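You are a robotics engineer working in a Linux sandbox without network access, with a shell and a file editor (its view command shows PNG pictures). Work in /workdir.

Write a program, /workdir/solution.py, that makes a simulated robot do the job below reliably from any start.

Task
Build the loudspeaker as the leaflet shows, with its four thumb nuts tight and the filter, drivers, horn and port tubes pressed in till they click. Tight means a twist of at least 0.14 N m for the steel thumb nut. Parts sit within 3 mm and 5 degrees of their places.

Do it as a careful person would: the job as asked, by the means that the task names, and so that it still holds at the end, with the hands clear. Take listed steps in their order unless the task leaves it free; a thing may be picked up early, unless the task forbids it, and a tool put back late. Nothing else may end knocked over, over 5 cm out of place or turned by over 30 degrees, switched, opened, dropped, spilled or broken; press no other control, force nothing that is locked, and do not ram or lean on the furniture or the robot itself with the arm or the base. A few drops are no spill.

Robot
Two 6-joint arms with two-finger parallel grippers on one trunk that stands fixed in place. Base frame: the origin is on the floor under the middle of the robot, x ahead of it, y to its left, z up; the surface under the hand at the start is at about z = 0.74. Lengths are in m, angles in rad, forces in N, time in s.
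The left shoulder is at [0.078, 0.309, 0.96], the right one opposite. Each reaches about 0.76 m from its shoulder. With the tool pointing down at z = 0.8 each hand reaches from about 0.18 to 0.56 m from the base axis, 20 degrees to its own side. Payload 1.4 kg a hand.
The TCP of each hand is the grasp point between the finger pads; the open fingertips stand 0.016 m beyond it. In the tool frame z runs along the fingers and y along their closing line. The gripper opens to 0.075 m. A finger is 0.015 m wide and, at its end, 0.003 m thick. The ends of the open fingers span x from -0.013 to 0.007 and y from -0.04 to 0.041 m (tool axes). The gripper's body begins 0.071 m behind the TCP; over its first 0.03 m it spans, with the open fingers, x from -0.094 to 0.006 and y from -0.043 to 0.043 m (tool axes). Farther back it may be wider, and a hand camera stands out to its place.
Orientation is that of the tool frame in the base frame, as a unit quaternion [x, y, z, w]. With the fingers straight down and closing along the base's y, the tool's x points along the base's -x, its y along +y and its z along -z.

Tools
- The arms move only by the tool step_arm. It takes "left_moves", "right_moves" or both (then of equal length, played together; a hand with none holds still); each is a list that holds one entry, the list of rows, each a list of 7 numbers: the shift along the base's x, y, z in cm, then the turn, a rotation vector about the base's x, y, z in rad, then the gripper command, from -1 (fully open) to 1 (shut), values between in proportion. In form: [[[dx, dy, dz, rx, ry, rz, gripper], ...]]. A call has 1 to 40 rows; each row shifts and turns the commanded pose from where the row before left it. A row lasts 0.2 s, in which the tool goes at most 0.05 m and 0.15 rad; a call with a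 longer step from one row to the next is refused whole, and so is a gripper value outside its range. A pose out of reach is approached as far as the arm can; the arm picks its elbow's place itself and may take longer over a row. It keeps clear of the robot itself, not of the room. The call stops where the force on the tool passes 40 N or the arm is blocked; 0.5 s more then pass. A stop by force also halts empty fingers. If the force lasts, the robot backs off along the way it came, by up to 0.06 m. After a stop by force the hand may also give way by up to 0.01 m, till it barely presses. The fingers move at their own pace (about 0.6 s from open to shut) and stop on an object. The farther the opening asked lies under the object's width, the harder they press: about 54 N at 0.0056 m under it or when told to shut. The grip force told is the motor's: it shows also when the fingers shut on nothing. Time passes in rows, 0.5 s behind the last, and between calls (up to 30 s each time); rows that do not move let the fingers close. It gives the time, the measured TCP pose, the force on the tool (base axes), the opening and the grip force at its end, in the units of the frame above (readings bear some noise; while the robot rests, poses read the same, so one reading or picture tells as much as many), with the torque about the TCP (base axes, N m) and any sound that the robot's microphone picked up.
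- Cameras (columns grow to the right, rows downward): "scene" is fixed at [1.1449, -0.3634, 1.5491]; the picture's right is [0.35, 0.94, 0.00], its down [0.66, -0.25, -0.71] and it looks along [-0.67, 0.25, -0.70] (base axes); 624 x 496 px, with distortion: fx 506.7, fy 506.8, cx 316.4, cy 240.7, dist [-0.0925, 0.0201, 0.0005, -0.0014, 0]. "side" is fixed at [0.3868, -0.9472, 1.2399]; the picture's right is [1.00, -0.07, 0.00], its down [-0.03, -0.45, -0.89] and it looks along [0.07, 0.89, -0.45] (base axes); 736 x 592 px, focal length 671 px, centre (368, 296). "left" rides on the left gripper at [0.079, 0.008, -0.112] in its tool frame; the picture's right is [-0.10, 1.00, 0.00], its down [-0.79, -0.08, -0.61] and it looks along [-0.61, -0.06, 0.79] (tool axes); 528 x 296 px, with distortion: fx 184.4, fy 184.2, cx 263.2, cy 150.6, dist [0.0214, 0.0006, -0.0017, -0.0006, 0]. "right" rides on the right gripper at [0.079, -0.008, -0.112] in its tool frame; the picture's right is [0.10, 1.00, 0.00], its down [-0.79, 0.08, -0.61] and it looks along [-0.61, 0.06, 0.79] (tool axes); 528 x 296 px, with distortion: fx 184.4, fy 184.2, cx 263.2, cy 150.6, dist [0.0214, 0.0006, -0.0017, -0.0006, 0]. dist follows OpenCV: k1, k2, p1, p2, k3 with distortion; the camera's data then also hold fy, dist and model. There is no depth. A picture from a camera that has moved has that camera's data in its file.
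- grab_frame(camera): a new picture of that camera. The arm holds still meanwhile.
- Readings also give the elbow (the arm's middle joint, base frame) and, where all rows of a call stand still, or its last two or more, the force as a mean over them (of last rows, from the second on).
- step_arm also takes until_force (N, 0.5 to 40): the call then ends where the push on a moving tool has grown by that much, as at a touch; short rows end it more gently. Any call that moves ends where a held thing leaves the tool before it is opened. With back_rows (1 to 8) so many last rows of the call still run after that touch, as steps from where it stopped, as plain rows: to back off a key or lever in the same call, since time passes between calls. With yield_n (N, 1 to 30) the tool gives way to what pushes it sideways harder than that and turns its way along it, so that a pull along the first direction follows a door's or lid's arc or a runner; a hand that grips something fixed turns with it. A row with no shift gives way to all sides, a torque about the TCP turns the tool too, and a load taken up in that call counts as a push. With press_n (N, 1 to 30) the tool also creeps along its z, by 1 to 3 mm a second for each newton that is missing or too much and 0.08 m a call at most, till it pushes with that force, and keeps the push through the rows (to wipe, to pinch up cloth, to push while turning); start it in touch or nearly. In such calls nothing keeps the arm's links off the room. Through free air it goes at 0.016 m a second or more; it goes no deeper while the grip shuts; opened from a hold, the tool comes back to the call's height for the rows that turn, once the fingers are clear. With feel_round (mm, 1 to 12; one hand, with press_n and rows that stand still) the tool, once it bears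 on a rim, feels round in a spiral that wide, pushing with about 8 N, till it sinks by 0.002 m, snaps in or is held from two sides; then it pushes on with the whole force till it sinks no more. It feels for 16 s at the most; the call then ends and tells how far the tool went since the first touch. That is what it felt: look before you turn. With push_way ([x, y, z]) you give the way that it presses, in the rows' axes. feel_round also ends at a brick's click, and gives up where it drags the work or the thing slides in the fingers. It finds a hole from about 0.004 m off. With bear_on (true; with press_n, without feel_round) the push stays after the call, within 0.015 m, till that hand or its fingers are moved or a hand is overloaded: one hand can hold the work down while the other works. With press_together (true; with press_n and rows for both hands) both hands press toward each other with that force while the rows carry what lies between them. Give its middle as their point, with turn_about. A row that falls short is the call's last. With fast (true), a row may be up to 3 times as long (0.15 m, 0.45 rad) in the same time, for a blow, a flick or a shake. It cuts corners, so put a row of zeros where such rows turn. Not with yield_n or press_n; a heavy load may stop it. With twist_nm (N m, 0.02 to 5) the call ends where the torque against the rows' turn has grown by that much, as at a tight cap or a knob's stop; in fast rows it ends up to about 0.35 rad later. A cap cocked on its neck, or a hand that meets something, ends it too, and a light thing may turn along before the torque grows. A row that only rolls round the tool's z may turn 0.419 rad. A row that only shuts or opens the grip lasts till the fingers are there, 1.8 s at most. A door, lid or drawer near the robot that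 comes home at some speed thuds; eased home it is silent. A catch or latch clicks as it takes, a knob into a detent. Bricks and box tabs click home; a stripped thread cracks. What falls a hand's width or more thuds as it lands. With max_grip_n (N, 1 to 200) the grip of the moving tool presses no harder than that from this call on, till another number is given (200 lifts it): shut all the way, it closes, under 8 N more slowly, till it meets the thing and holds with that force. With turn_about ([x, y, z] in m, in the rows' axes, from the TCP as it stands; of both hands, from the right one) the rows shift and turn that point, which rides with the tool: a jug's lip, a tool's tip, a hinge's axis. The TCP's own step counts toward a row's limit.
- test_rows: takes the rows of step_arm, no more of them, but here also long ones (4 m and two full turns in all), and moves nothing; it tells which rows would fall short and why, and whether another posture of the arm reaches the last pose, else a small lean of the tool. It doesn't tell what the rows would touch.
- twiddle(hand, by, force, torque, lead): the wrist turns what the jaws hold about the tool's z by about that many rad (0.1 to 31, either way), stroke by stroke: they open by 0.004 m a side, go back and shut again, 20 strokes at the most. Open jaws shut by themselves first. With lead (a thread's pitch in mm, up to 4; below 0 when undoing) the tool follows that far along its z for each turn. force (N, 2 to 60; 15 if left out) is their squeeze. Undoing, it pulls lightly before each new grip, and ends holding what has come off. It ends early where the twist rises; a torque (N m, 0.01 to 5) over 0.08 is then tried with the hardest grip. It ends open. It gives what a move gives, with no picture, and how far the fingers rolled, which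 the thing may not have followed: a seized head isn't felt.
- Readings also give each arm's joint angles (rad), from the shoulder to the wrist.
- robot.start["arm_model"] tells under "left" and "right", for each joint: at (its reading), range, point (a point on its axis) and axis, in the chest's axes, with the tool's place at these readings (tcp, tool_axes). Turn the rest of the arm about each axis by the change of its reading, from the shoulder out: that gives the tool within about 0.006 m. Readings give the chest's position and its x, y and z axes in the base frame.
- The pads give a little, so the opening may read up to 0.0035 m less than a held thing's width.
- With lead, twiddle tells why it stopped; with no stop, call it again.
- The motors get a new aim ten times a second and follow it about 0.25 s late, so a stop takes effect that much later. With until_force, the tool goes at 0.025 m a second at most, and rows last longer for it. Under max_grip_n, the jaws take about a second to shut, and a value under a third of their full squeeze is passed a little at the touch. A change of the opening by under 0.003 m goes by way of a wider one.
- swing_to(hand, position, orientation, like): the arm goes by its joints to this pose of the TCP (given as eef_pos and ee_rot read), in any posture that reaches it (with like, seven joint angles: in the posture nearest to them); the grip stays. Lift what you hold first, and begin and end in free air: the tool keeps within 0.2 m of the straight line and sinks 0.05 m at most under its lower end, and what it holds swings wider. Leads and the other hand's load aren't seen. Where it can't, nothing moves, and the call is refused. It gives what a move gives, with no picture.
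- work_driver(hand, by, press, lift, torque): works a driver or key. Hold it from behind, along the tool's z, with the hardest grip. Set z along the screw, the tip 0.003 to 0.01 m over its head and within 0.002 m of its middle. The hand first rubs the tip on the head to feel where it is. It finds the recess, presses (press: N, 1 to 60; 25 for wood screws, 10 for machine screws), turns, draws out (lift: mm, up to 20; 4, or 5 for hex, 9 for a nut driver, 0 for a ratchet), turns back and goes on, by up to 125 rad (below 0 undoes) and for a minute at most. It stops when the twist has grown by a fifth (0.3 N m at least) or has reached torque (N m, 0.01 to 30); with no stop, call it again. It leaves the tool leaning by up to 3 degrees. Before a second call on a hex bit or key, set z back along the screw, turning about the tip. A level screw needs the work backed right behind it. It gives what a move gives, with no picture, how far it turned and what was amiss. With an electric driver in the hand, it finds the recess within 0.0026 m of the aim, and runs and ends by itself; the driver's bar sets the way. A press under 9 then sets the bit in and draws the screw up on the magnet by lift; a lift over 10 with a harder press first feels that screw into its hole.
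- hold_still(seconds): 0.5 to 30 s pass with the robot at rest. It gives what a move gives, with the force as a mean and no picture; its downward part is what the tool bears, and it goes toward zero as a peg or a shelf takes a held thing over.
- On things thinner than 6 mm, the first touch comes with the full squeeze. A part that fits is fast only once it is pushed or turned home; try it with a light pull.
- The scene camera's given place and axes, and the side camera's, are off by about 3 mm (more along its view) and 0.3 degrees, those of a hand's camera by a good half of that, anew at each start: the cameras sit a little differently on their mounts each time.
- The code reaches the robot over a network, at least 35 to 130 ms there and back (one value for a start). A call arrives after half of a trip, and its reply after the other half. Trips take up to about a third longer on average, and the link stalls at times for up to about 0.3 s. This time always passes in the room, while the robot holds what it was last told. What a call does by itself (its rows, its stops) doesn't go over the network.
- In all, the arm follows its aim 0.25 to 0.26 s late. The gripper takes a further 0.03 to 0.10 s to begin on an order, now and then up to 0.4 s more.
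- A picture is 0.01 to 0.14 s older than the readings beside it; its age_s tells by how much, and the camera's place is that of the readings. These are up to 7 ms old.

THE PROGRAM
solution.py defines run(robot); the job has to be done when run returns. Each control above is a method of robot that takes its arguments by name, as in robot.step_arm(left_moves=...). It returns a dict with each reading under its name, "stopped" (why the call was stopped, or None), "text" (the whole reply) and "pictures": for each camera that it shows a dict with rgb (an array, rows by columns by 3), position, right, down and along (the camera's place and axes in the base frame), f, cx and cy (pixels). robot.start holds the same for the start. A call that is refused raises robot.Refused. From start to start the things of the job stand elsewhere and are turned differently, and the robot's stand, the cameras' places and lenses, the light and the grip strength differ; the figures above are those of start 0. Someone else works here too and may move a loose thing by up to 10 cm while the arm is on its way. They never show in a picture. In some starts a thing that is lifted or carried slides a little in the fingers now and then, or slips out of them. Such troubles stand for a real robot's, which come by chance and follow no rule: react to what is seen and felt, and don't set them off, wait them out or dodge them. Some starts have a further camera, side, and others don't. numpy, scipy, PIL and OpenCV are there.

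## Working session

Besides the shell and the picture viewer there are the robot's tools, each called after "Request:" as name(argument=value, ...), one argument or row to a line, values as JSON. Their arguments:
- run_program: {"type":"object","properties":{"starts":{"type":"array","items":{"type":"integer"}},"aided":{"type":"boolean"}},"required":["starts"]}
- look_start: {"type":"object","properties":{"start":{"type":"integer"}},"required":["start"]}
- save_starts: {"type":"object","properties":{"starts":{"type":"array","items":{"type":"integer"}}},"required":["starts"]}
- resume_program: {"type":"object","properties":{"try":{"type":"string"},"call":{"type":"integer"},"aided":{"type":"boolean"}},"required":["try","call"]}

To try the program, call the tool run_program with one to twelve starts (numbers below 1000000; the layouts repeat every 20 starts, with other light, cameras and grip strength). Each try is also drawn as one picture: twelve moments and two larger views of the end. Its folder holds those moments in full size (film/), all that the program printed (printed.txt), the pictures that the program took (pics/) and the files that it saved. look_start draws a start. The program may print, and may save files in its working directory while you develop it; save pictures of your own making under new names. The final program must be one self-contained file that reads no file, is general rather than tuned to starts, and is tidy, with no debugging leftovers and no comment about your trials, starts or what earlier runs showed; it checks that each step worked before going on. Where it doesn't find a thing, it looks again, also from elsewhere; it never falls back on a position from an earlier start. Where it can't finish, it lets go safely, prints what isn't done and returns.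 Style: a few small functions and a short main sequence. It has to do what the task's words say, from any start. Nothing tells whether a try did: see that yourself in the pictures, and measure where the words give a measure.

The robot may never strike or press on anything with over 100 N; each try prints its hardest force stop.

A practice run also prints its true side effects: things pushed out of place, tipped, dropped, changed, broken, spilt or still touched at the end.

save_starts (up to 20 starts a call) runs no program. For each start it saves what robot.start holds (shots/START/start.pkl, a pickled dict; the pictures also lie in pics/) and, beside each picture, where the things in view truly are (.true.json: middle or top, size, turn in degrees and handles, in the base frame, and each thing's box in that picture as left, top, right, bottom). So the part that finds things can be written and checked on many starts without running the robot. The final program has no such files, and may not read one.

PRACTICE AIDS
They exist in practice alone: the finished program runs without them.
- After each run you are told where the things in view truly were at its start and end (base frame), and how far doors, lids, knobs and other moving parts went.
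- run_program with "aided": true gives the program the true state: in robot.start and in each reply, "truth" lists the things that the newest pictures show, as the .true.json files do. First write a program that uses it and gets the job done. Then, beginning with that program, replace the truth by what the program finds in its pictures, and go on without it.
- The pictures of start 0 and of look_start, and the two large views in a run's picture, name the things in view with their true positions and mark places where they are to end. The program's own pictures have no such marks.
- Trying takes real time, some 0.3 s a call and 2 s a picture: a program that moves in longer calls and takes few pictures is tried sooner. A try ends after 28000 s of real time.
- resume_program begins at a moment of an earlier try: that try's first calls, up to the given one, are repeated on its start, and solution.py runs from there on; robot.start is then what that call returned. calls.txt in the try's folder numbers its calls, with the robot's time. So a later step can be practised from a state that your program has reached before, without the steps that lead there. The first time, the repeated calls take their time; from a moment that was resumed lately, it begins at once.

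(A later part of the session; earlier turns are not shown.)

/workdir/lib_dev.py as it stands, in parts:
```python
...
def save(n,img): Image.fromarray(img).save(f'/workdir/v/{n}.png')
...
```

Request:
run_program(
  starts=[110,111,112,113,114,115,116,117],
  aided=false,
)

```text
start 110: the program ran to its end; ended at 1705 s after 868 calls; force stops 0; side effects: none; picture: runs/022_start110/film.png
truly, at the start (base frame, m): plywood speaker cabinet middle [0.562, -0.083, 0.787], turned -82.0 degrees; plywood brace middle [0.618, -0.405, 0.78], turned -91.0 degrees; felt pad middle [0.559, -0.367, 0.758], turned -91.0 degrees; plywood brace middle [0.665, -0.405, 0.78], turned -91.0 degrees; felt pad middle [0.483, -0.366, 0.758], turned -91.0 degrees; speaker baffle middle [0.383, -0.08, 0.768], turned -90.0 degrees; filter module middle [0.52, -0.468, 0.761], turned -91.0 degrees; steel thumb nut middle [0.415, -0.33, 0.754], turned -91.0 degrees; steel thumb nut middle [0.415, -0.378, 0.754], turned -91.0 degrees; steel thumb nut middle [0.414, -0.426, 0.754], turned -91.0 degrees; steel thumb nut middle [0.414, -0.474, 0.754], turned -91.0 degrees; cone driver middle [0.467, 0.191, 0.77], turned -87.0 degrees; cone driver middle [0.463, 0.281, 0.77], turned -87.0 degrees; cone driver middle [0.562, 0.196, 0.77], turned -87.0 degrees; cone driver middle [0.558, 0.286, 0.77], turned -87.0 degrees; treble horn middle [0.66, 0.245, 0.77], turned -87.0 degrees
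truly, at the end (base frame, m): plywood speaker cabinet middle [0.563, -0.084, 0.787], turned -82.0 degrees; plywood brace middle [0.559, -0.052, 0.784], turned 8.0 degrees; felt pad middle [0.581, -0.187, 0.762], turned -82.0 degrees; plywood brace middle [0.568, -0.115, 0.784], turned 8.0 degrees; felt pad middle [0.549, 0.022, 0.762], turned 97.0 degrees; speaker baffle middle [0.564, -0.084, 0.822], turned -82.0 degrees; filter module middle [0.563, -0.084, 0.765], turned -82.0 degrees; steel thumb nut middle [0.544, -0.269, 0.833], turned -20.0 degrees; steel thumb nut middle [0.582, 0.102, 0.833], turned 7.0 degrees; steel thumb nut middle [0.491, 0.089, 0.833], turned 43.0 degrees; steel thumb nut middle [0.635, -0.256, 0.833], turned -60.0 degrees; cone driver middle [0.598, -0.205, 0.814], turned -128.0 degrees; cone driver middle [0.571, -0.019, 0.814], turned -128.0 degrees; cone driver middle [0.589, -0.144, 0.814], turned -159.0 degrees; cone driver middle [0.562, 0.042, 0.814], turned -111.0 degrees; treble horn middle [0.58, -0.082, 0.814], turned -82.0 degrees
Trying again: neither arm can bring the pad to its place.
Trying again: neither arm can bring the pad to its place.
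Trying again: neither arm can bring the pad to its place.
Trying again: the nut is not where it was.
The loudspeaker is built.

start 111: the program ran to its end; ended at 1626 s after 865 calls; force stops 0; side effects: none; picture: runs/022_start111/film.png
truly, at the start (base frame, m): plywood speaker cabinet middle [0.554, -0.075, 0.787], turned -95.0 degrees; plywood brace middle [0.623, -0.405, 0.78], turned -90.0 degrees; felt pad middle [0.563, -0.368, 0.758], turned -90.0 degrees; plywood brace middle [0.67, -0.405, 0.78], turned -90.0 degrees; felt pad middle [0.487, -0.368, 0.758], turned -90.0 degrees; speaker baffle middle [0.38, -0.078, 0.768], turned -89.0 degrees; filter module middle [0.525, -0.469, 0.761], turned -90.0 degrees; steel thumb nut middle [0.419, -0.333, 0.754], turned -90.0 degrees; steel thumb nut middle [0.419, -0.381, 0.754], turned -90.0 degrees; steel thumb nut middle [0.419, -0.429, 0.754], turned -90.0 degrees; steel thumb nut middle [0.419, -0.477, 0.754], turned -90.0 degrees; cone driver middle [0.45, 0.205, 0.77], turned -90.0 degrees; cone driver middle [0.45, 0.295, 0.77], turned -90.0 degrees; cone driver middle [0.545, 0.205, 0.77], turned -90.0 degrees; cone driver middle [0.545, 0.295, 0.77], turned -90.0 degrees; treble horn middle [0.645, 0.25, 0.77], turned -90.0 degrees
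truly, at the end (base frame, m): plywood speaker cabinet middle [0.554, -0.075, 0.787], turned -96.0 degrees; plywood brace middle [0.558, -0.042, 0.784], turned -6.0 degrees; felt pad middle [0.543, -0.181, 0.762], turned 84.0 degrees; plywood brace middle [0.551, -0.106, 0.784], turned -6.0 degrees; felt pad middle [0.567, 0.032, 0.762], turned 83.0 degrees; speaker baffle middle [0.555, -0.075, 0.822], turned -96.0 degrees; filter module middle [0.554, -0.075, 0.765], turned -96.0 degrees; steel thumb nut middle [0.491, -0.25, 0.833], turned -32.0 degrees; steel thumb nut middle [0.618, 0.101, 0.833], turned -23.0 degrees; steel thumb nut middle [0.526, 0.11, 0.833], turned 27.0 degrees; steel thumb nut middle [0.582, -0.259, 0.833], turned -42.0 degrees; cone driver middle [0.559, -0.201, 0.814], turned -135.0 degrees; cone driver middle [0.577, -0.014, 0.814], turned -115.0 degrees; cone driver middle [0.565, -0.14, 0.814], turned -141.0 degrees; cone driver middle [0.583, 0.048, 0.814], turned -111.0 degrees; treble horn middle [0.571, -0.077, 0.814], turned -96.0 degrees
Trying again: the pad is not where it was.
The loudspeaker is built.

start 112: the program ran to its end; ended at 1654 s after 822 calls; force stops 0; side effects: none; picture: runs/022_start112/film.png
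truly, at the start (base frame, m): plywood speaker cabinet middle [0.547, -0.083, 0.787], turned -87.0 degrees; plywood brace middle [0.623, -0.405, 0.78], turned -90.0 degrees; felt pad middle [0.563, -0.368, 0.758], turned -90.0 degrees; plywood brace middle [0.67, -0.405, 0.78], turned -90.0 degrees; felt pad middle [0.487, -0.368, 0.758], turned -90.0 degrees; speaker baffle middle [0.383, -0.08, 0.768], turned -90.0 degrees; filter module middle [0.525, -0.469, 0.761], turned -90.0 degrees; steel thumb nut middle [0.419, -0.333, 0.754], turned -90.0 degrees; steel thumb nut middle [0.419, -0.381, 0.754], turned -90.0 degrees; steel thumb nut middle [0.419, -0.429, 0.754], turned -90.0 degrees; steel thumb nut middle [0.419, -0.477, 0.754], turned -90.0 degrees; cone driver middle [0.458, 0.195, 0.77], turned -90.0 degrees; cone driver middle [0.458, 0.285, 0.77], turned -90.0 degrees; cone driver middle [0.553, 0.194, 0.77], turned -90.0 degrees; cone driver middle [0.553, 0.284, 0.77], turned -90.0 degrees; treble horn middle [0.653, 0.238, 0.77], turned -91.0 degrees
truly, at the end (base frame, m): plywood speaker cabinet middle [0.544, -0.083, 0.787], turned -88.0 degrees; plywood brace middle [0.543, -0.052, 0.784], turned 2.0 degrees; felt pad middle [0.548, -0.189, 0.762], turned 92.0 degrees; plywood brace middle [0.545, -0.116, 0.784], turned 2.0 degrees; felt pad middle [0.54, 0.022, 0.762], turned 92.0 degrees; speaker baffle middle [0.545, -0.084, 0.822], turned -88.0 degrees; filter module middle [0.544, -0.083, 0.765], turned -87.0 degrees; steel thumb nut middle [0.506, -0.266, 0.833], turned -18.0 degrees; steel thumb nut middle [0.582, 0.099, 0.833], turned 6.0 degrees; steel thumb nut middle [0.49, 0.095, 0.833], turned 44.0 degrees; steel thumb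 nut middle [0.598, -0.262, 0.833], turned -59.0 degrees; cone driver middle [0.566, -0.208, 0.814], turned -119.0 degrees; cone driver middle [0.558, -0.02, 0.814], turned -128.0 degrees; cone driver middle [0.564, -0.146, 0.814], turned -163.0 degrees; cone driver middle [0.556, 0.041, 0.814], turned -117.0 degrees; treble horn middle [0.561, -0.083, 0.814], turned -87.0 degrees
The loudspeaker is built.

start 113: the program ran to its end; ended at 1559 s after 776 calls; force stops 0; side effects: none; picture: runs/022_start113/film.png
truly, at the start (base frame, m): plywood speaker cabinet middle [0.536, -0.074, 0.787], turned -92.0 degrees; plywood brace middle [0.623, -0.405, 0.78], turned -90.0 degrees; felt pad middle [0.563, -0.368, 0.758], turned -90.0 degrees; plywood brace middle [0.67, -0.405, 0.78], turned -90.0 degrees; felt pad middle [0.487, -0.368, 0.758], turned -90.0 degrees; speaker baffle middle [0.383, -0.08, 0.768], turned -90.0 degrees; filter module middle [0.525, -0.469, 0.761], turned -90.0 degrees; steel thumb nut middle [0.419, -0.333, 0.754], turned -90.0 degrees; steel thumb nut middle [0.419, -0.381, 0.754], turned -90.0 degrees; steel thumb nut middle [0.419, -0.429, 0.754], turned -90.0 degrees; steel thumb nut middle [0.419, -0.477, 0.754], turned -90.0 degrees; cone driver middle [0.45, 0.205, 0.77], turned -90.0 degrees; cone driver middle [0.45, 0.295, 0.77], turned -90.0 degrees; cone driver middle [0.545, 0.205, 0.77], turned -90.0 degrees; cone driver middle [0.545, 0.295, 0.77], turned -90.0 degrees; treble horn middle [0.645, 0.25, 0.77], turned -90.0 degrees
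truly, at the end (base frame, m): plywood speaker cabinet middle [0.537, -0.075, 0.787], turned -92.0 degrees; plywood brace middle [0.539, -0.043, 0.784], turned -2.0 degrees; felt pad middle [0.534, -0.181, 0.762], turned 88.0 degrees; plywood brace middle [0.536, -0.107, 0.784], turned -2.0 degrees; felt pad middle [0.541, 0.031, 0.762], turned 88.0 degrees; speaker baffle middle [0.538, -0.076, 0.822], turned -92.0 degrees; filter module middle [0.537, -0.075, 0.765], turned -92.0 degrees; steel thumb nut middle [0.485, -0.254, 0.833], turned -18.0 degrees; steel thumb nut middle [0.59, 0.104, 0.833], turned 4.0 degrees; steel thumb nut middle [0.498, 0.107, 0.833], turned 44.0 degrees; steel thumb nut middle [0.576, -0.258, 0.833], turned -99.0 degrees; cone driver middle [0.549, -0.201, 0.814], turned -124.0 degrees; cone driver middle [0.556, -0.013, 0.814], turned -122.0 degrees; cone driver middle [0.552, -0.139, 0.814], turned -151.0 degrees; cone driver middle [0.559, 0.048, 0.814], turned -122.0 degrees; treble horn middle [0.554, -0.076, 0.814], turned -92.0 degrees
The loudspeaker is built.

start 114: the program ran to its end; ended at 1607 s after 814 calls; force stops 0; side effects: none; picture: runs/022_start114/film.png
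truly, at the start (base frame, m): plywood speaker cabinet middle [0.546, -0.076, 0.787], turned -95.0 degrees; plywood brace middle [0.623, -0.405, 0.78], turned -90.0 degrees; felt pad middle [0.563, -0.368, 0.758], turned -90.0 degrees; plywood brace middle [0.67, -0.405, 0.78], turned -90.0 degrees; felt pad middle [0.487, -0.368, 0.758], turned -90.0 degrees; speaker baffle middle [0.38, -0.09, 0.768], turned -91.0 degrees; filter module middle [0.525, -0.469, 0.761], turned -90.0 degrees; steel thumb nut middle [0.419, -0.333, 0.754], turned -90.0 degrees; steel thumb nut middle [0.419, -0.381, 0.754], turned -90.0 degrees; steel thumb nut middle [0.419, -0.429, 0.754], turned -90.0 degrees; steel thumb nut middle [0.419, -0.477, 0.754], turned -90.0 degrees; cone driver middle [0.45, 0.205, 0.77], turned -90.0 degrees; cone driver middle [0.45, 0.295, 0.77], turned -90.0 degrees; cone driver middle [0.545, 0.205, 0.77], turned -90.0 degrees; cone driver middle [0.545, 0.295, 0.77], turned -90.0 degrees; treble horn middle [0.645, 0.25, 0.77], turned -90.0 degrees
truly, at the end (base frame, m): plywood speaker cabinet middle [0.545, -0.076, 0.787], turned -95.0 degrees; plywood brace middle [0.547, -0.044, 0.784], turned -5.0 degrees; felt pad middle [0.534, -0.182, 0.762], turned 84.0 degrees; plywood brace middle [0.542, -0.107, 0.784], turned -5.0 degrees; felt pad middle [0.555, 0.031, 0.762], turned 85.0 degrees; speaker baffle middle [0.545, -0.076, 0.822], turned -95.0 degrees; steel thumb nut middle [0.483, -0.252, 0.833], turned -19.0 degrees; steel thumb nut middle [0.606, 0.101, 0.833], turned -6.0 degrees; steel thumb nut middle [0.515, 0.109, 0.833], turned 45.0 degrees; steel thumb nut middle [0.574, -0.26, 0.833], turned -42.0 degrees; cone driver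 middle [0.55, -0.202, 0.814], turned -126.0 degrees; cone driver middle [0.566, -0.015, 0.814], turned -125.0 degrees; cone driver middle [0.555, -0.141, 0.814], turned -140.0 degrees; cone driver middle [0.572, 0.047, 0.814], turned -110.0 degrees; treble horn middle [0.561, -0.078, 0.814], turned -95.0 degrees; port tube middle [0.501, -0.167, 0.814], turned -119.0 degrees
The loudspeaker is built.

start 115: the program ran to its end; ended at 1736 s after 851 calls; force stops 0; side effects: none; picture: runs/022_start115/film.png
truly, at the start (base frame, m): plywood speaker cabinet middle [0.556, -0.076, 0.787], turned -83.0 degrees; plywood brace middle [0.623, -0.405, 0.78], turned -90.0 degrees; felt pad middle [0.563, -0.368, 0.758], turned -90.0 degrees; plywood brace middle [0.67, -0.405, 0.78], turned -90.0 degrees; felt pad middle [0.487, -0.368, 0.758], turned -90.0 degrees; speaker baffle middle [0.383, -0.08, 0.768], turned -90.0 degrees; filter module middle [0.525, -0.469, 0.761], turned -90.0 degrees; steel thumb nut middle [0.419, -0.333, 0.754], turned -90.0 degrees; steel thumb nut middle [0.419, -0.381, 0.754], turned -90.0 degrees; steel thumb nut middle [0.419, -0.429, 0.754], turned -90.0 degrees; steel thumb nut middle [0.419, -0.477, 0.754], turned -90.0 degrees; cone driver middle [0.45, 0.205, 0.77], turned -90.0 degrees; cone driver middle [0.45, 0.295, 0.77], turned -90.0 degrees; cone driver middle [0.545, 0.205, 0.77], turned -90.0 degrees; cone driver middle [0.545, 0.295, 0.77], turned -90.0 degrees; treble horn middle [0.645, 0.25, 0.77], turned -90.0 degrees
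truly, at the end (base frame, m): plywood speaker cabinet middle [0.557, -0.076, 0.787], turned -84.0 degrees; plywood brace middle [0.554, -0.044, 0.784], turned 6.0 degrees; felt pad middle [0.572, -0.182, 0.762], turned 97.0 degrees; plywood brace middle [0.561, -0.108, 0.784], turned 6.0 degrees; felt pad middle [0.547, 0.029, 0.762], turned 96.0 degrees; speaker baffle middle [0.557, -0.077, 0.822], turned -84.0 degrees; filter module middle [0.557, -0.076, 0.765], turned -84.0 degrees; steel thumb nut middle [0.531, -0.261, 0.833], turned -19.0 degrees; steel thumb nut middle [0.582, 0.109, 0.833], turned 6.0 degrees; steel thumb nut middle [0.491, 0.098, 0.833], turned 44.0 degrees; steel thumb nut middle [0.623, -0.251, 0.833], turned -86.0 degrees; cone driver middle [0.587, -0.199, 0.814], turned -129.0 degrees; cone driver middle [0.566, -0.013, 0.814], turned -128.0 degrees; cone driver middle [0.58, -0.138, 0.814], turned -158.0 degrees; cone driver middle [0.559, 0.049, 0.814], turned -112.0 degrees; treble horn middle [0.573, -0.075, 0.814], turned -84.0 degrees
Trying again: neither arm can bring the pad to its place.
Trying again: neither arm can bring the pad to its place.
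Trying again: neither arm can bring the pad to its place.
Trying again: neither arm can bring the pad to its place.
The loudspeaker is built.

start 116: the program ran to its end; ended at 1740 s after 849 calls; force stops 0; side effects: none; picture: runs/022_start116/film.png
truly, at the start (base frame, m): plywood speaker cabinet middle [0.55, -0.082, 0.787], turned -89.0 degrees; plywood brace middle [0.623, -0.405, 0.78], turned -90.0 degrees; felt pad middle [0.563, -0.368, 0.758], turned -90.0 degrees; plywood brace middle [0.67, -0.405, 0.78], turned -90.0 degrees; felt pad middle [0.487, -0.368, 0.758], turned -90.0 degrees; speaker baffle middle [0.387, -0.085, 0.768], turned -90.0 degrees; filter module middle [0.525, -0.469, 0.761], turned -90.0 degrees; steel thumb nut middle [0.419, -0.333, 0.754], turned -90.0 degrees; steel thumb nut middle [0.419, -0.381, 0.754], turned -90.0 degrees; steel thumb nut middle [0.419, -0.429, 0.754], turned -90.0 degrees; steel thumb nut middle [0.419, -0.477, 0.754], turned -90.0 degrees; cone driver middle [0.44, 0.195, 0.77], turned -90.0 degrees; cone driver middle [0.44, 0.285, 0.77], turned -90.0 degrees; cone driver middle [0.535, 0.196, 0.77], turned -90.0 degrees; cone driver middle [0.535, 0.286, 0.77], turned -90.0 degrees; treble horn middle [0.635, 0.242, 0.77], turned -90.0 degrees
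truly, at the end (base frame, m): plywood speaker cabinet middle [0.548, -0.082, 0.787], turned -89.0 degrees; plywood brace middle [0.547, -0.049, 0.784], turned 1.0 degrees; felt pad middle [0.551, -0.188, 0.762], turned 92.0 degrees; plywood brace middle [0.549, -0.113, 0.784], turned 1.0 degrees; felt pad middle [0.546, 0.025, 0.762], turned 92.0 degrees; speaker baffle middle [0.549, -0.082, 0.822], turned -89.0 degrees; filter module middle [0.548, -0.082, 0.765], turned -89.0 degrees; steel thumb nut middle [0.507, -0.264, 0.833], turned -30.0 degrees; steel thumb nut middle [0.59, 0.1, 0.833], turned 5.0 degrees; steel thumb nut middle [0.498, 0.098, 0.833], turned 44.0 degrees; steel thumb nut middle [0.599, -0.261, 0.833], turned -47.0 degrees; cone driver middle [0.568, -0.206, 0.814], turned -120.0 degrees; cone driver middle [0.563, -0.018, 0.814], turned -120.0 degrees; cone driver middle [0.567, -0.144, 0.814], turned -134.0 degrees; cone driver middle [0.562, 0.044, 0.814], turned -120.0 degrees; treble horn middle [0.565, -0.081, 0.814], turned -88.0 degrees
Trying again: the driver is not in the fingers.
The loudspeaker is built.

start 117: the program ran to its end; ended at 1638 s after 804 calls; force stops 0; side effects: none; picture: runs/022_start117/film.png
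truly, at the start (base frame, m): plywood speaker cabinet middle [0.553, -0.076, 0.787], turned -92.0 degrees; plywood brace middle [0.623, -0.405, 0.78], turned -90.0 degrees; felt pad middle [0.563, -0.368, 0.758], turned -90.0 degrees; plywood brace middle [0.67, -0.405, 0.78], turned -90.0 degrees; felt pad middle [0.487, -0.368, 0.758], turned -90.0 degrees; speaker baffle middle [0.381, -0.076, 0.768], turned -90.0 degrees; filter module middle [0.525, -0.469, 0.761], turned -90.0 degrees; steel thumb nut middle [0.419, -0.333, 0.754], turned -90.0 degrees; steel thumb nut middle [0.419, -0.381, 0.754], turned -90.0 degrees; steel thumb nut middle [0.419, -0.429, 0.754], turned -90.0 degrees; steel thumb nut middle [0.419, -0.477, 0.754], turned -90.0 degrees; cone driver middle [0.45, 0.205, 0.77], turned -90.0 degrees; cone driver middle [0.45, 0.295, 0.77], turned -90.0 degrees; cone driver middle [0.545, 0.205, 0.77], turned -90.0 degrees; cone driver middle [0.545, 0.295, 0.77], turned -90.0 degrees; treble horn middle [0.645, 0.25, 0.77], turned -90.0 degrees
truly, at the end (base frame, m): plywood speaker cabinet middle [0.551, -0.076, 0.787], turned -92.0 degrees; plywood brace middle [0.553, -0.044, 0.784], turned -2.0 degrees; felt pad middle [0.546, -0.182, 0.762], turned 88.0 degrees; plywood brace middle [0.55, -0.108, 0.784], turned -2.0 degrees; felt pad middle [0.556, 0.031, 0.762], turned 87.0 degrees; speaker baffle middle [0.552, -0.077, 0.822], turned -92.0 degrees; steel thumb nut middle [0.499, -0.255, 0.833], turned -37.0 degrees; steel thumb nut middle [0.604, 0.103, 0.833], turned 5.0 degrees; steel thumb nut middle [0.512, 0.106, 0.833], turned -9.0 degrees; steel thumb nut middle [0.591, -0.259, 0.833], turned -52.0 degrees; cone driver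 middle [0.564, -0.202, 0.814], turned -123.0 degrees; cone driver middle [0.571, -0.014, 0.814], turned -123.0 degrees; cone driver middle [0.566, -0.14, 0.814], turned -137.0 degrees; cone driver middle [0.573, 0.048, 0.814], turned -123.0 degrees; treble horn middle [0.568, -0.077, 0.814], turned -92.0 degrees; port tube middle [0.513, -0.169, 0.814], turned -158.0 degrees
The loudspeaker is built.
```

```bash
cd /workdir; cp solution.py old/solution_022.py; cp -r src old/src_022; ls runs/022_start110 runs/022_start110/film; ls runs/022_start110/pics | tail -4; cat runs/022_start110/printed.txt | head
```

```text
runs/022_start110:
calls.txt
film
film.png
pics
printed.txt
solution.py

runs/022_start110/film:
00_0s.png
01_52s.png
02_87s.png
03_151s.png
04_254s.png
05_409s.png
06_576s.png
07_801s.png
08_996s.png
09_1232s.png
10_1442s.png
11_1705s.png
919_left.json
919_left.png
930_left.json
930_left.png
Trying again: neither arm can bring the pad to its place.
Trying again: neither arm can bring the pad to its place.
Trying again: neither arm can bring the pad to its place.
Trying again: the nut is not where it was.
The loudspeaker is built.
```

View /workdir/runs/022_start110/film.png

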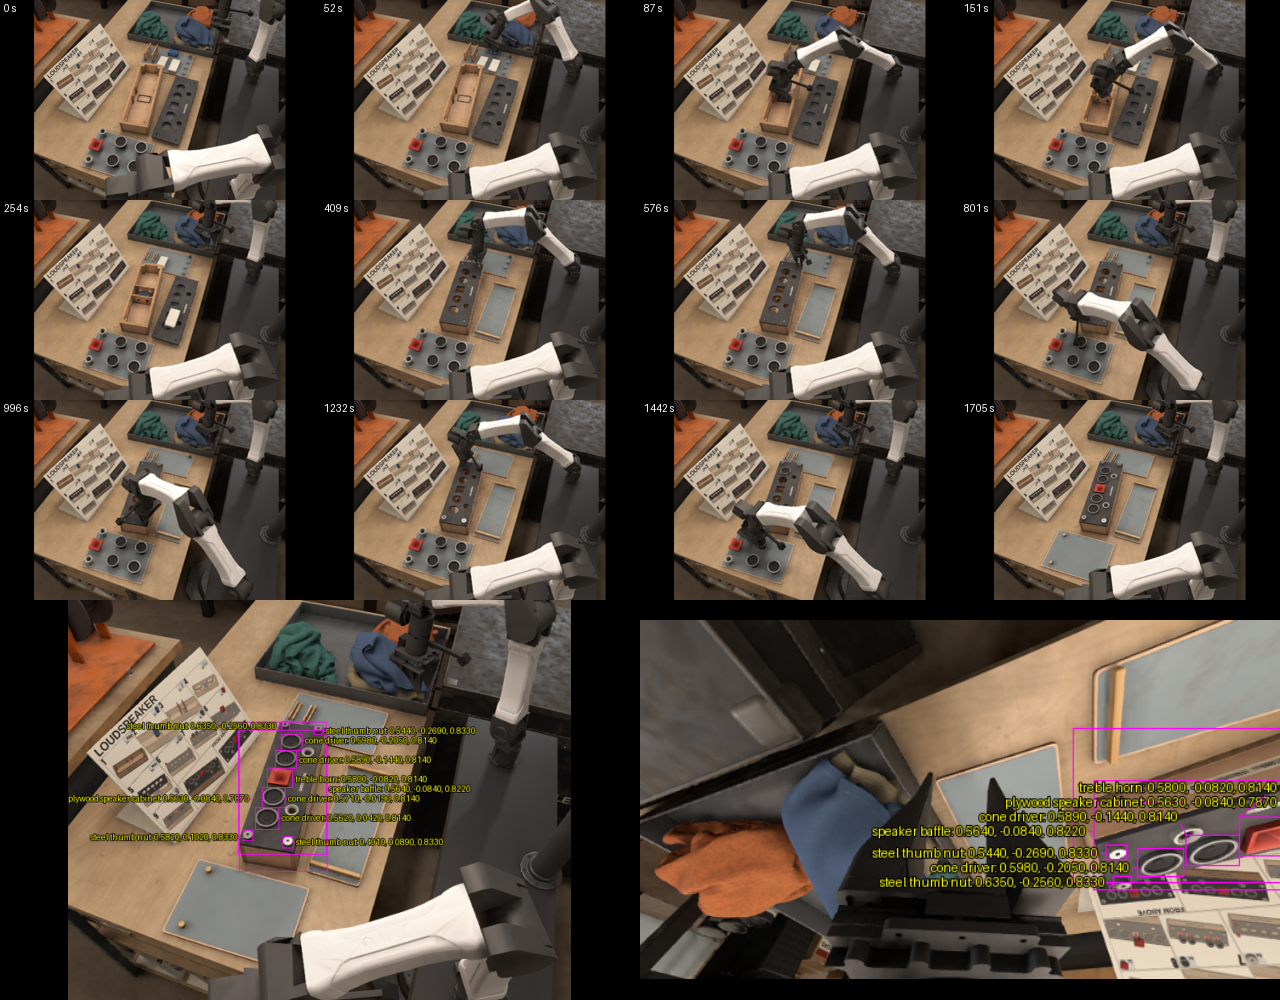

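```bash
cd /workdir && cat > score.py <<'EOF'
"""end truth (mm, deg) -> errors in the cabinet's frame, fitted to nuts/drivers/horn/filter"""
import sys,numpy as np
SEATS={'brace':[(0,32),(0,-32)],'pad':[(0,106),(0,-106)],'baffle':[(0,0)],'filter':[(0,0)],'nut':[(-46,-181),(46,181),(-46,181),(46,-181)],'driver':[(16,y) for y in(-125,-63,63,125)],'horn':[(16,0)],'port':[(-36,94),(-36,-94)],'cab':[(0,0)]}
Z=dict(brace=784,pad=762,baffle=822,filter=765,nut=833,driver=814,horn=814,port=814,cab=787)
for line in open(sys.argv[1]):
    if not line.strip(): continue
    k,*items=[s.split() for s in line.split(';')]
    T=[(i[0],np.array(i[1:3],float),float(i[3]),float(i[4])) for i in items]
    c,a=T[0][1],np.radians(T[0][3]+90)
    R=lambda a:np.array([[np.cos(a),-np.sin(a)],[np.sin(a),np.cos(a)]])
    near=lambda n,p:np.array(min(SEATS[n],key=lambda s:np.hypot(*(R(-a)@(p-c)-s))),float)
    P=[(near(n,p),p) for n,p,z,y in T if n in('nut','cab','filter')]
    A,B=np.array([p[0] for p in P]),np.array([p[1] for p in P]); A0,B0=A-A.mean(0),B-B.mean(0)
    a=np.arctan2((A0[:,0]*B0[:,1]-A0[:,1]*B0[:,0]).sum(),(A0*B0).sum()); c=B.mean(0)-R(a)@A.mean(0)
    out={}
    for n,p,z,y in T:
        e=np.r_[R(-a)@(p-c)-near(n,p),z-Z[n]]; dy=(y-np.degrees(a)+45)%90-45 if n in('brace','pad','baffle','filter','horn') else 0
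        out.setdefault(n,[]).append((np.linalg.norm(e),abs(dy),e))
    print(k[0],' '.join('%s x%d %.1f/%.0f'%(n,len(v),max(x[0] for x in v),max(x[1] for x in v)) for n,v in out.items() if n!='cab'),'| pads',[tuple(x[2][:2].round(1).tolist()) for x in out['pad']])
EOF
cat > end022.txt <<'EOF'
110; cab 563 -84 787 -82; brace 559 -52 784 8; pad 581 -187 762 -82; brace 568 -115 784 8; pad 549 22 762 97; baffle 564 -84 822 -82; filter 563 -84 765 -82; nut 544 -269 833 0; nut 582 102 833 0; nut 491 89 833 0; nut 635 -256 833 0; driver 598 -205 814 0; driver 571 -19 814 0; driver 589 -144 814 0; driver 562 42 814 0; horn 580 -82 814 -82
111; cab 554 -75 787 -96; brace 558 -42 784 -6; pad 543 -181 762 84; brace 551 -106 784 -6; pad 567 32 762 83; baffle 555 -75 822 -96; filter 554 -75 765 -96; nut 491 -250 833 0; nut 618 101 833 0; nut 526 110 833 0; nut 582 -259 833 0; driver 559 -201 814 0; driver 577 -14 814 0; driver 565 -140 814 0; driver 583 48 814 0; horn 571 -77 814 -96
112; cab 544 -83 787 -88; brace 543 -52 784 2; pad 548 -189 762 92; brace 545 -116 784 2; pad 540 22 762 92; baffle 545 -84 822 -88; filter 544 -83 765 -87; nut 506 -266 833 0; nut 582 99 833 0; nut 490 95 833 0; nut 598 -262 833 0; driver 566 -208 814 0; driver 558 -20 814 0; driver 564 -146 814 0; driver 556 41 814 0; horn 561 -83 814 -87
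113; cab 537 -75 787 -92; brace 539 -43 784 -2; pad 534 -181 762 88; brace 536 -107 784 -2; pad 541 31 762 88; baffle 538 -76 822 -92; filter 537 -75 765 -92; nut 485 -254 833 0; nut 590 104 833 0; nut 498 107 833 0; nut 576 -258 833 0; driver 549 -201 814 0; driver 556 -13 814 0; driver 552 -139 814 0; driver 559 48 814 0; horn 554 -76 814 -92
114; cab 545 -76 787 -95; brace 547 -44 784 -5; pad 534 -182 762 84; brace 542 -107 784 -5; pad 555 31 762 85; baffle 545 -76 822 -95; nut 483 -252 833 0; nut 606 101 833 0; nut 515 109 833 0; nut 574 -260 833 0; driver 550 -202 814 0; driver 566 -15 814 0; driver 555 -141 814 0; driver 572 47 814 0; horn 561 -78 814 -95; port 501 -167 814 0
115; cab 557 -76 787 -84; brace 554 -44 784 6; pad 572 -182 762 97; brace 561 -108 784 6; pad 547 29 762 96; baffle 557 -77 822 -84; filter 557 -76 765 -84; nut 531 -261 833 0; nut 582 109 833 0; nut 491 98 833 0; nut 623 -251 833 0; driver 587 -199 814 0; driver 566 -13 814 0; driver 580 -138 814 0; driver 559 49 814 0; horn 573 -75 814 -84
116; cab 548 -82 787 -89; brace 547 -49 784 1; pad 551 -188 762 92; brace 549 -113 784 1; pad 546 25 762 92; baffle 549 -82 822 -89; filter 548 -82 765 -89; nut 507 -264 833 0; nut 590 100 833 0; nut 498 98 833 0; nut 599 -261 833 0; driver 568 -206 814 0; driver 563 -18 814 0; driver 567 -144 814 0; driver 562 44 814 0; horn 565 -81 814 -88
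117; cab 551 -76 787 -92; brace 553 -44 784 -2; pad 546 -182 762 88; brace 550 -108 784 -2; pad 556 31 762 87; baffle 552 -77 822 -92; nut 499 -255 833 0; nut 604 103 833 0; nut 512 106 833 0; nut 591 -259 833 0; driver 564 -202 814 0; driver 571 -14 814 0; driver 566 -140 814 0; driver 573 48 814 0; horn 568 -77 814 -92; port 513 -169 814 0
EOF
python3 score.py end022.txt
python3 - <<'EOF'
from PIL import Image
import glob
ims=[]
for s in range(110,118):
    f=sorted(glob.glob(f'/workdir/runs/022_start{s}/film/*.png'))[-1]; im=Image.open(f); print(im.size,end=' '); ims.append(im)
W=Image.new('RGB',(4*400,2*520))
for i,im in enumerate(ims): W.paste(im.crop((130,110,400,400)).resize((400,430),Image.LANCZOS),(i%4*400,i//4*440))
W.crop((0,0,1600,880)).save('/workdir/v/ends022.png')
EOF
```

```text
110 brace x2 0.7/0 pad x2 2.9/1 baffle x1 1.1/0 filter x1 0.3/0 nut x4 0.4/0 driver x4 1.5/0 horn x1 1.4/0 | pads [(2.7, 1.1), (1.6, 0.6)]
111 brace x2 1.1/0 pad x2 2.7/1 baffle x1 0.9/0 filter x1 0.4/0 nut x4 0.5/0 driver x4 1.5/0 horn x1 1.2/0 | pads [(-0.7, -0.9), (2.3, 1.4)]
112 brace x2 0.8/1 pad x2 0.9/1 baffle x1 1.2/1 filter x1 0.3/0 nut x4 0.5/0 driver x4 2.0/0 horn x1 1.1/0 | pads [(-0.7, 0.3), (0.7, -0.6)]
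113 brace x2 0.7/0 pad x2 0.8/0 baffle x1 1.2/0 filter x1 0.2/0 nut x4 0.7/0 driver x4 1.6/0 horn x1 0.9/0 | pads [(0.8, 0.1), (-0.1, 0.2)]
114 brace x2 0.5/0 pad x2 1.5/1 baffle x1 0.6/0 nut x4 0.5/0 driver x4 1.2/0 horn x1 1.1/0 port x1 1.1/0 | pads [(-1.2, -0.9), (1.0, 1.1)]
115 brace x2 0.8/0 pad x2 3.3/1 baffle x1 0.8/0 filter x1 0.2/0 nut x4 0.6/0 driver x4 1.3/0 horn x1 0.7/0 | pads [(3.2, -0.9), (2.0, -0.4)]
116 brace x2 1.0/0 pad x2 0.9/1 baffle x1 0.7/0 filter x1 0.4/0 nut x4 0.6/0 driver x4 1.2/0 horn x1 0.8/1 | pads [(0.0, -0.2), (0.3, 0.9)]
117 brace x2 0.5/0 pad x2 1.6/1 baffle x1 1.0/0 nut x4 0.4/0 driver x4 1.4/0 horn x1 0.6/0 port x1 1.0/0 | pads [(-1.6, 0.1), (0.7, 1.3)]
(640, 400) (640, 400) (640, 400) (640, 400) (640, 400) (640, 400) (640, 400) (640, 400) 
```

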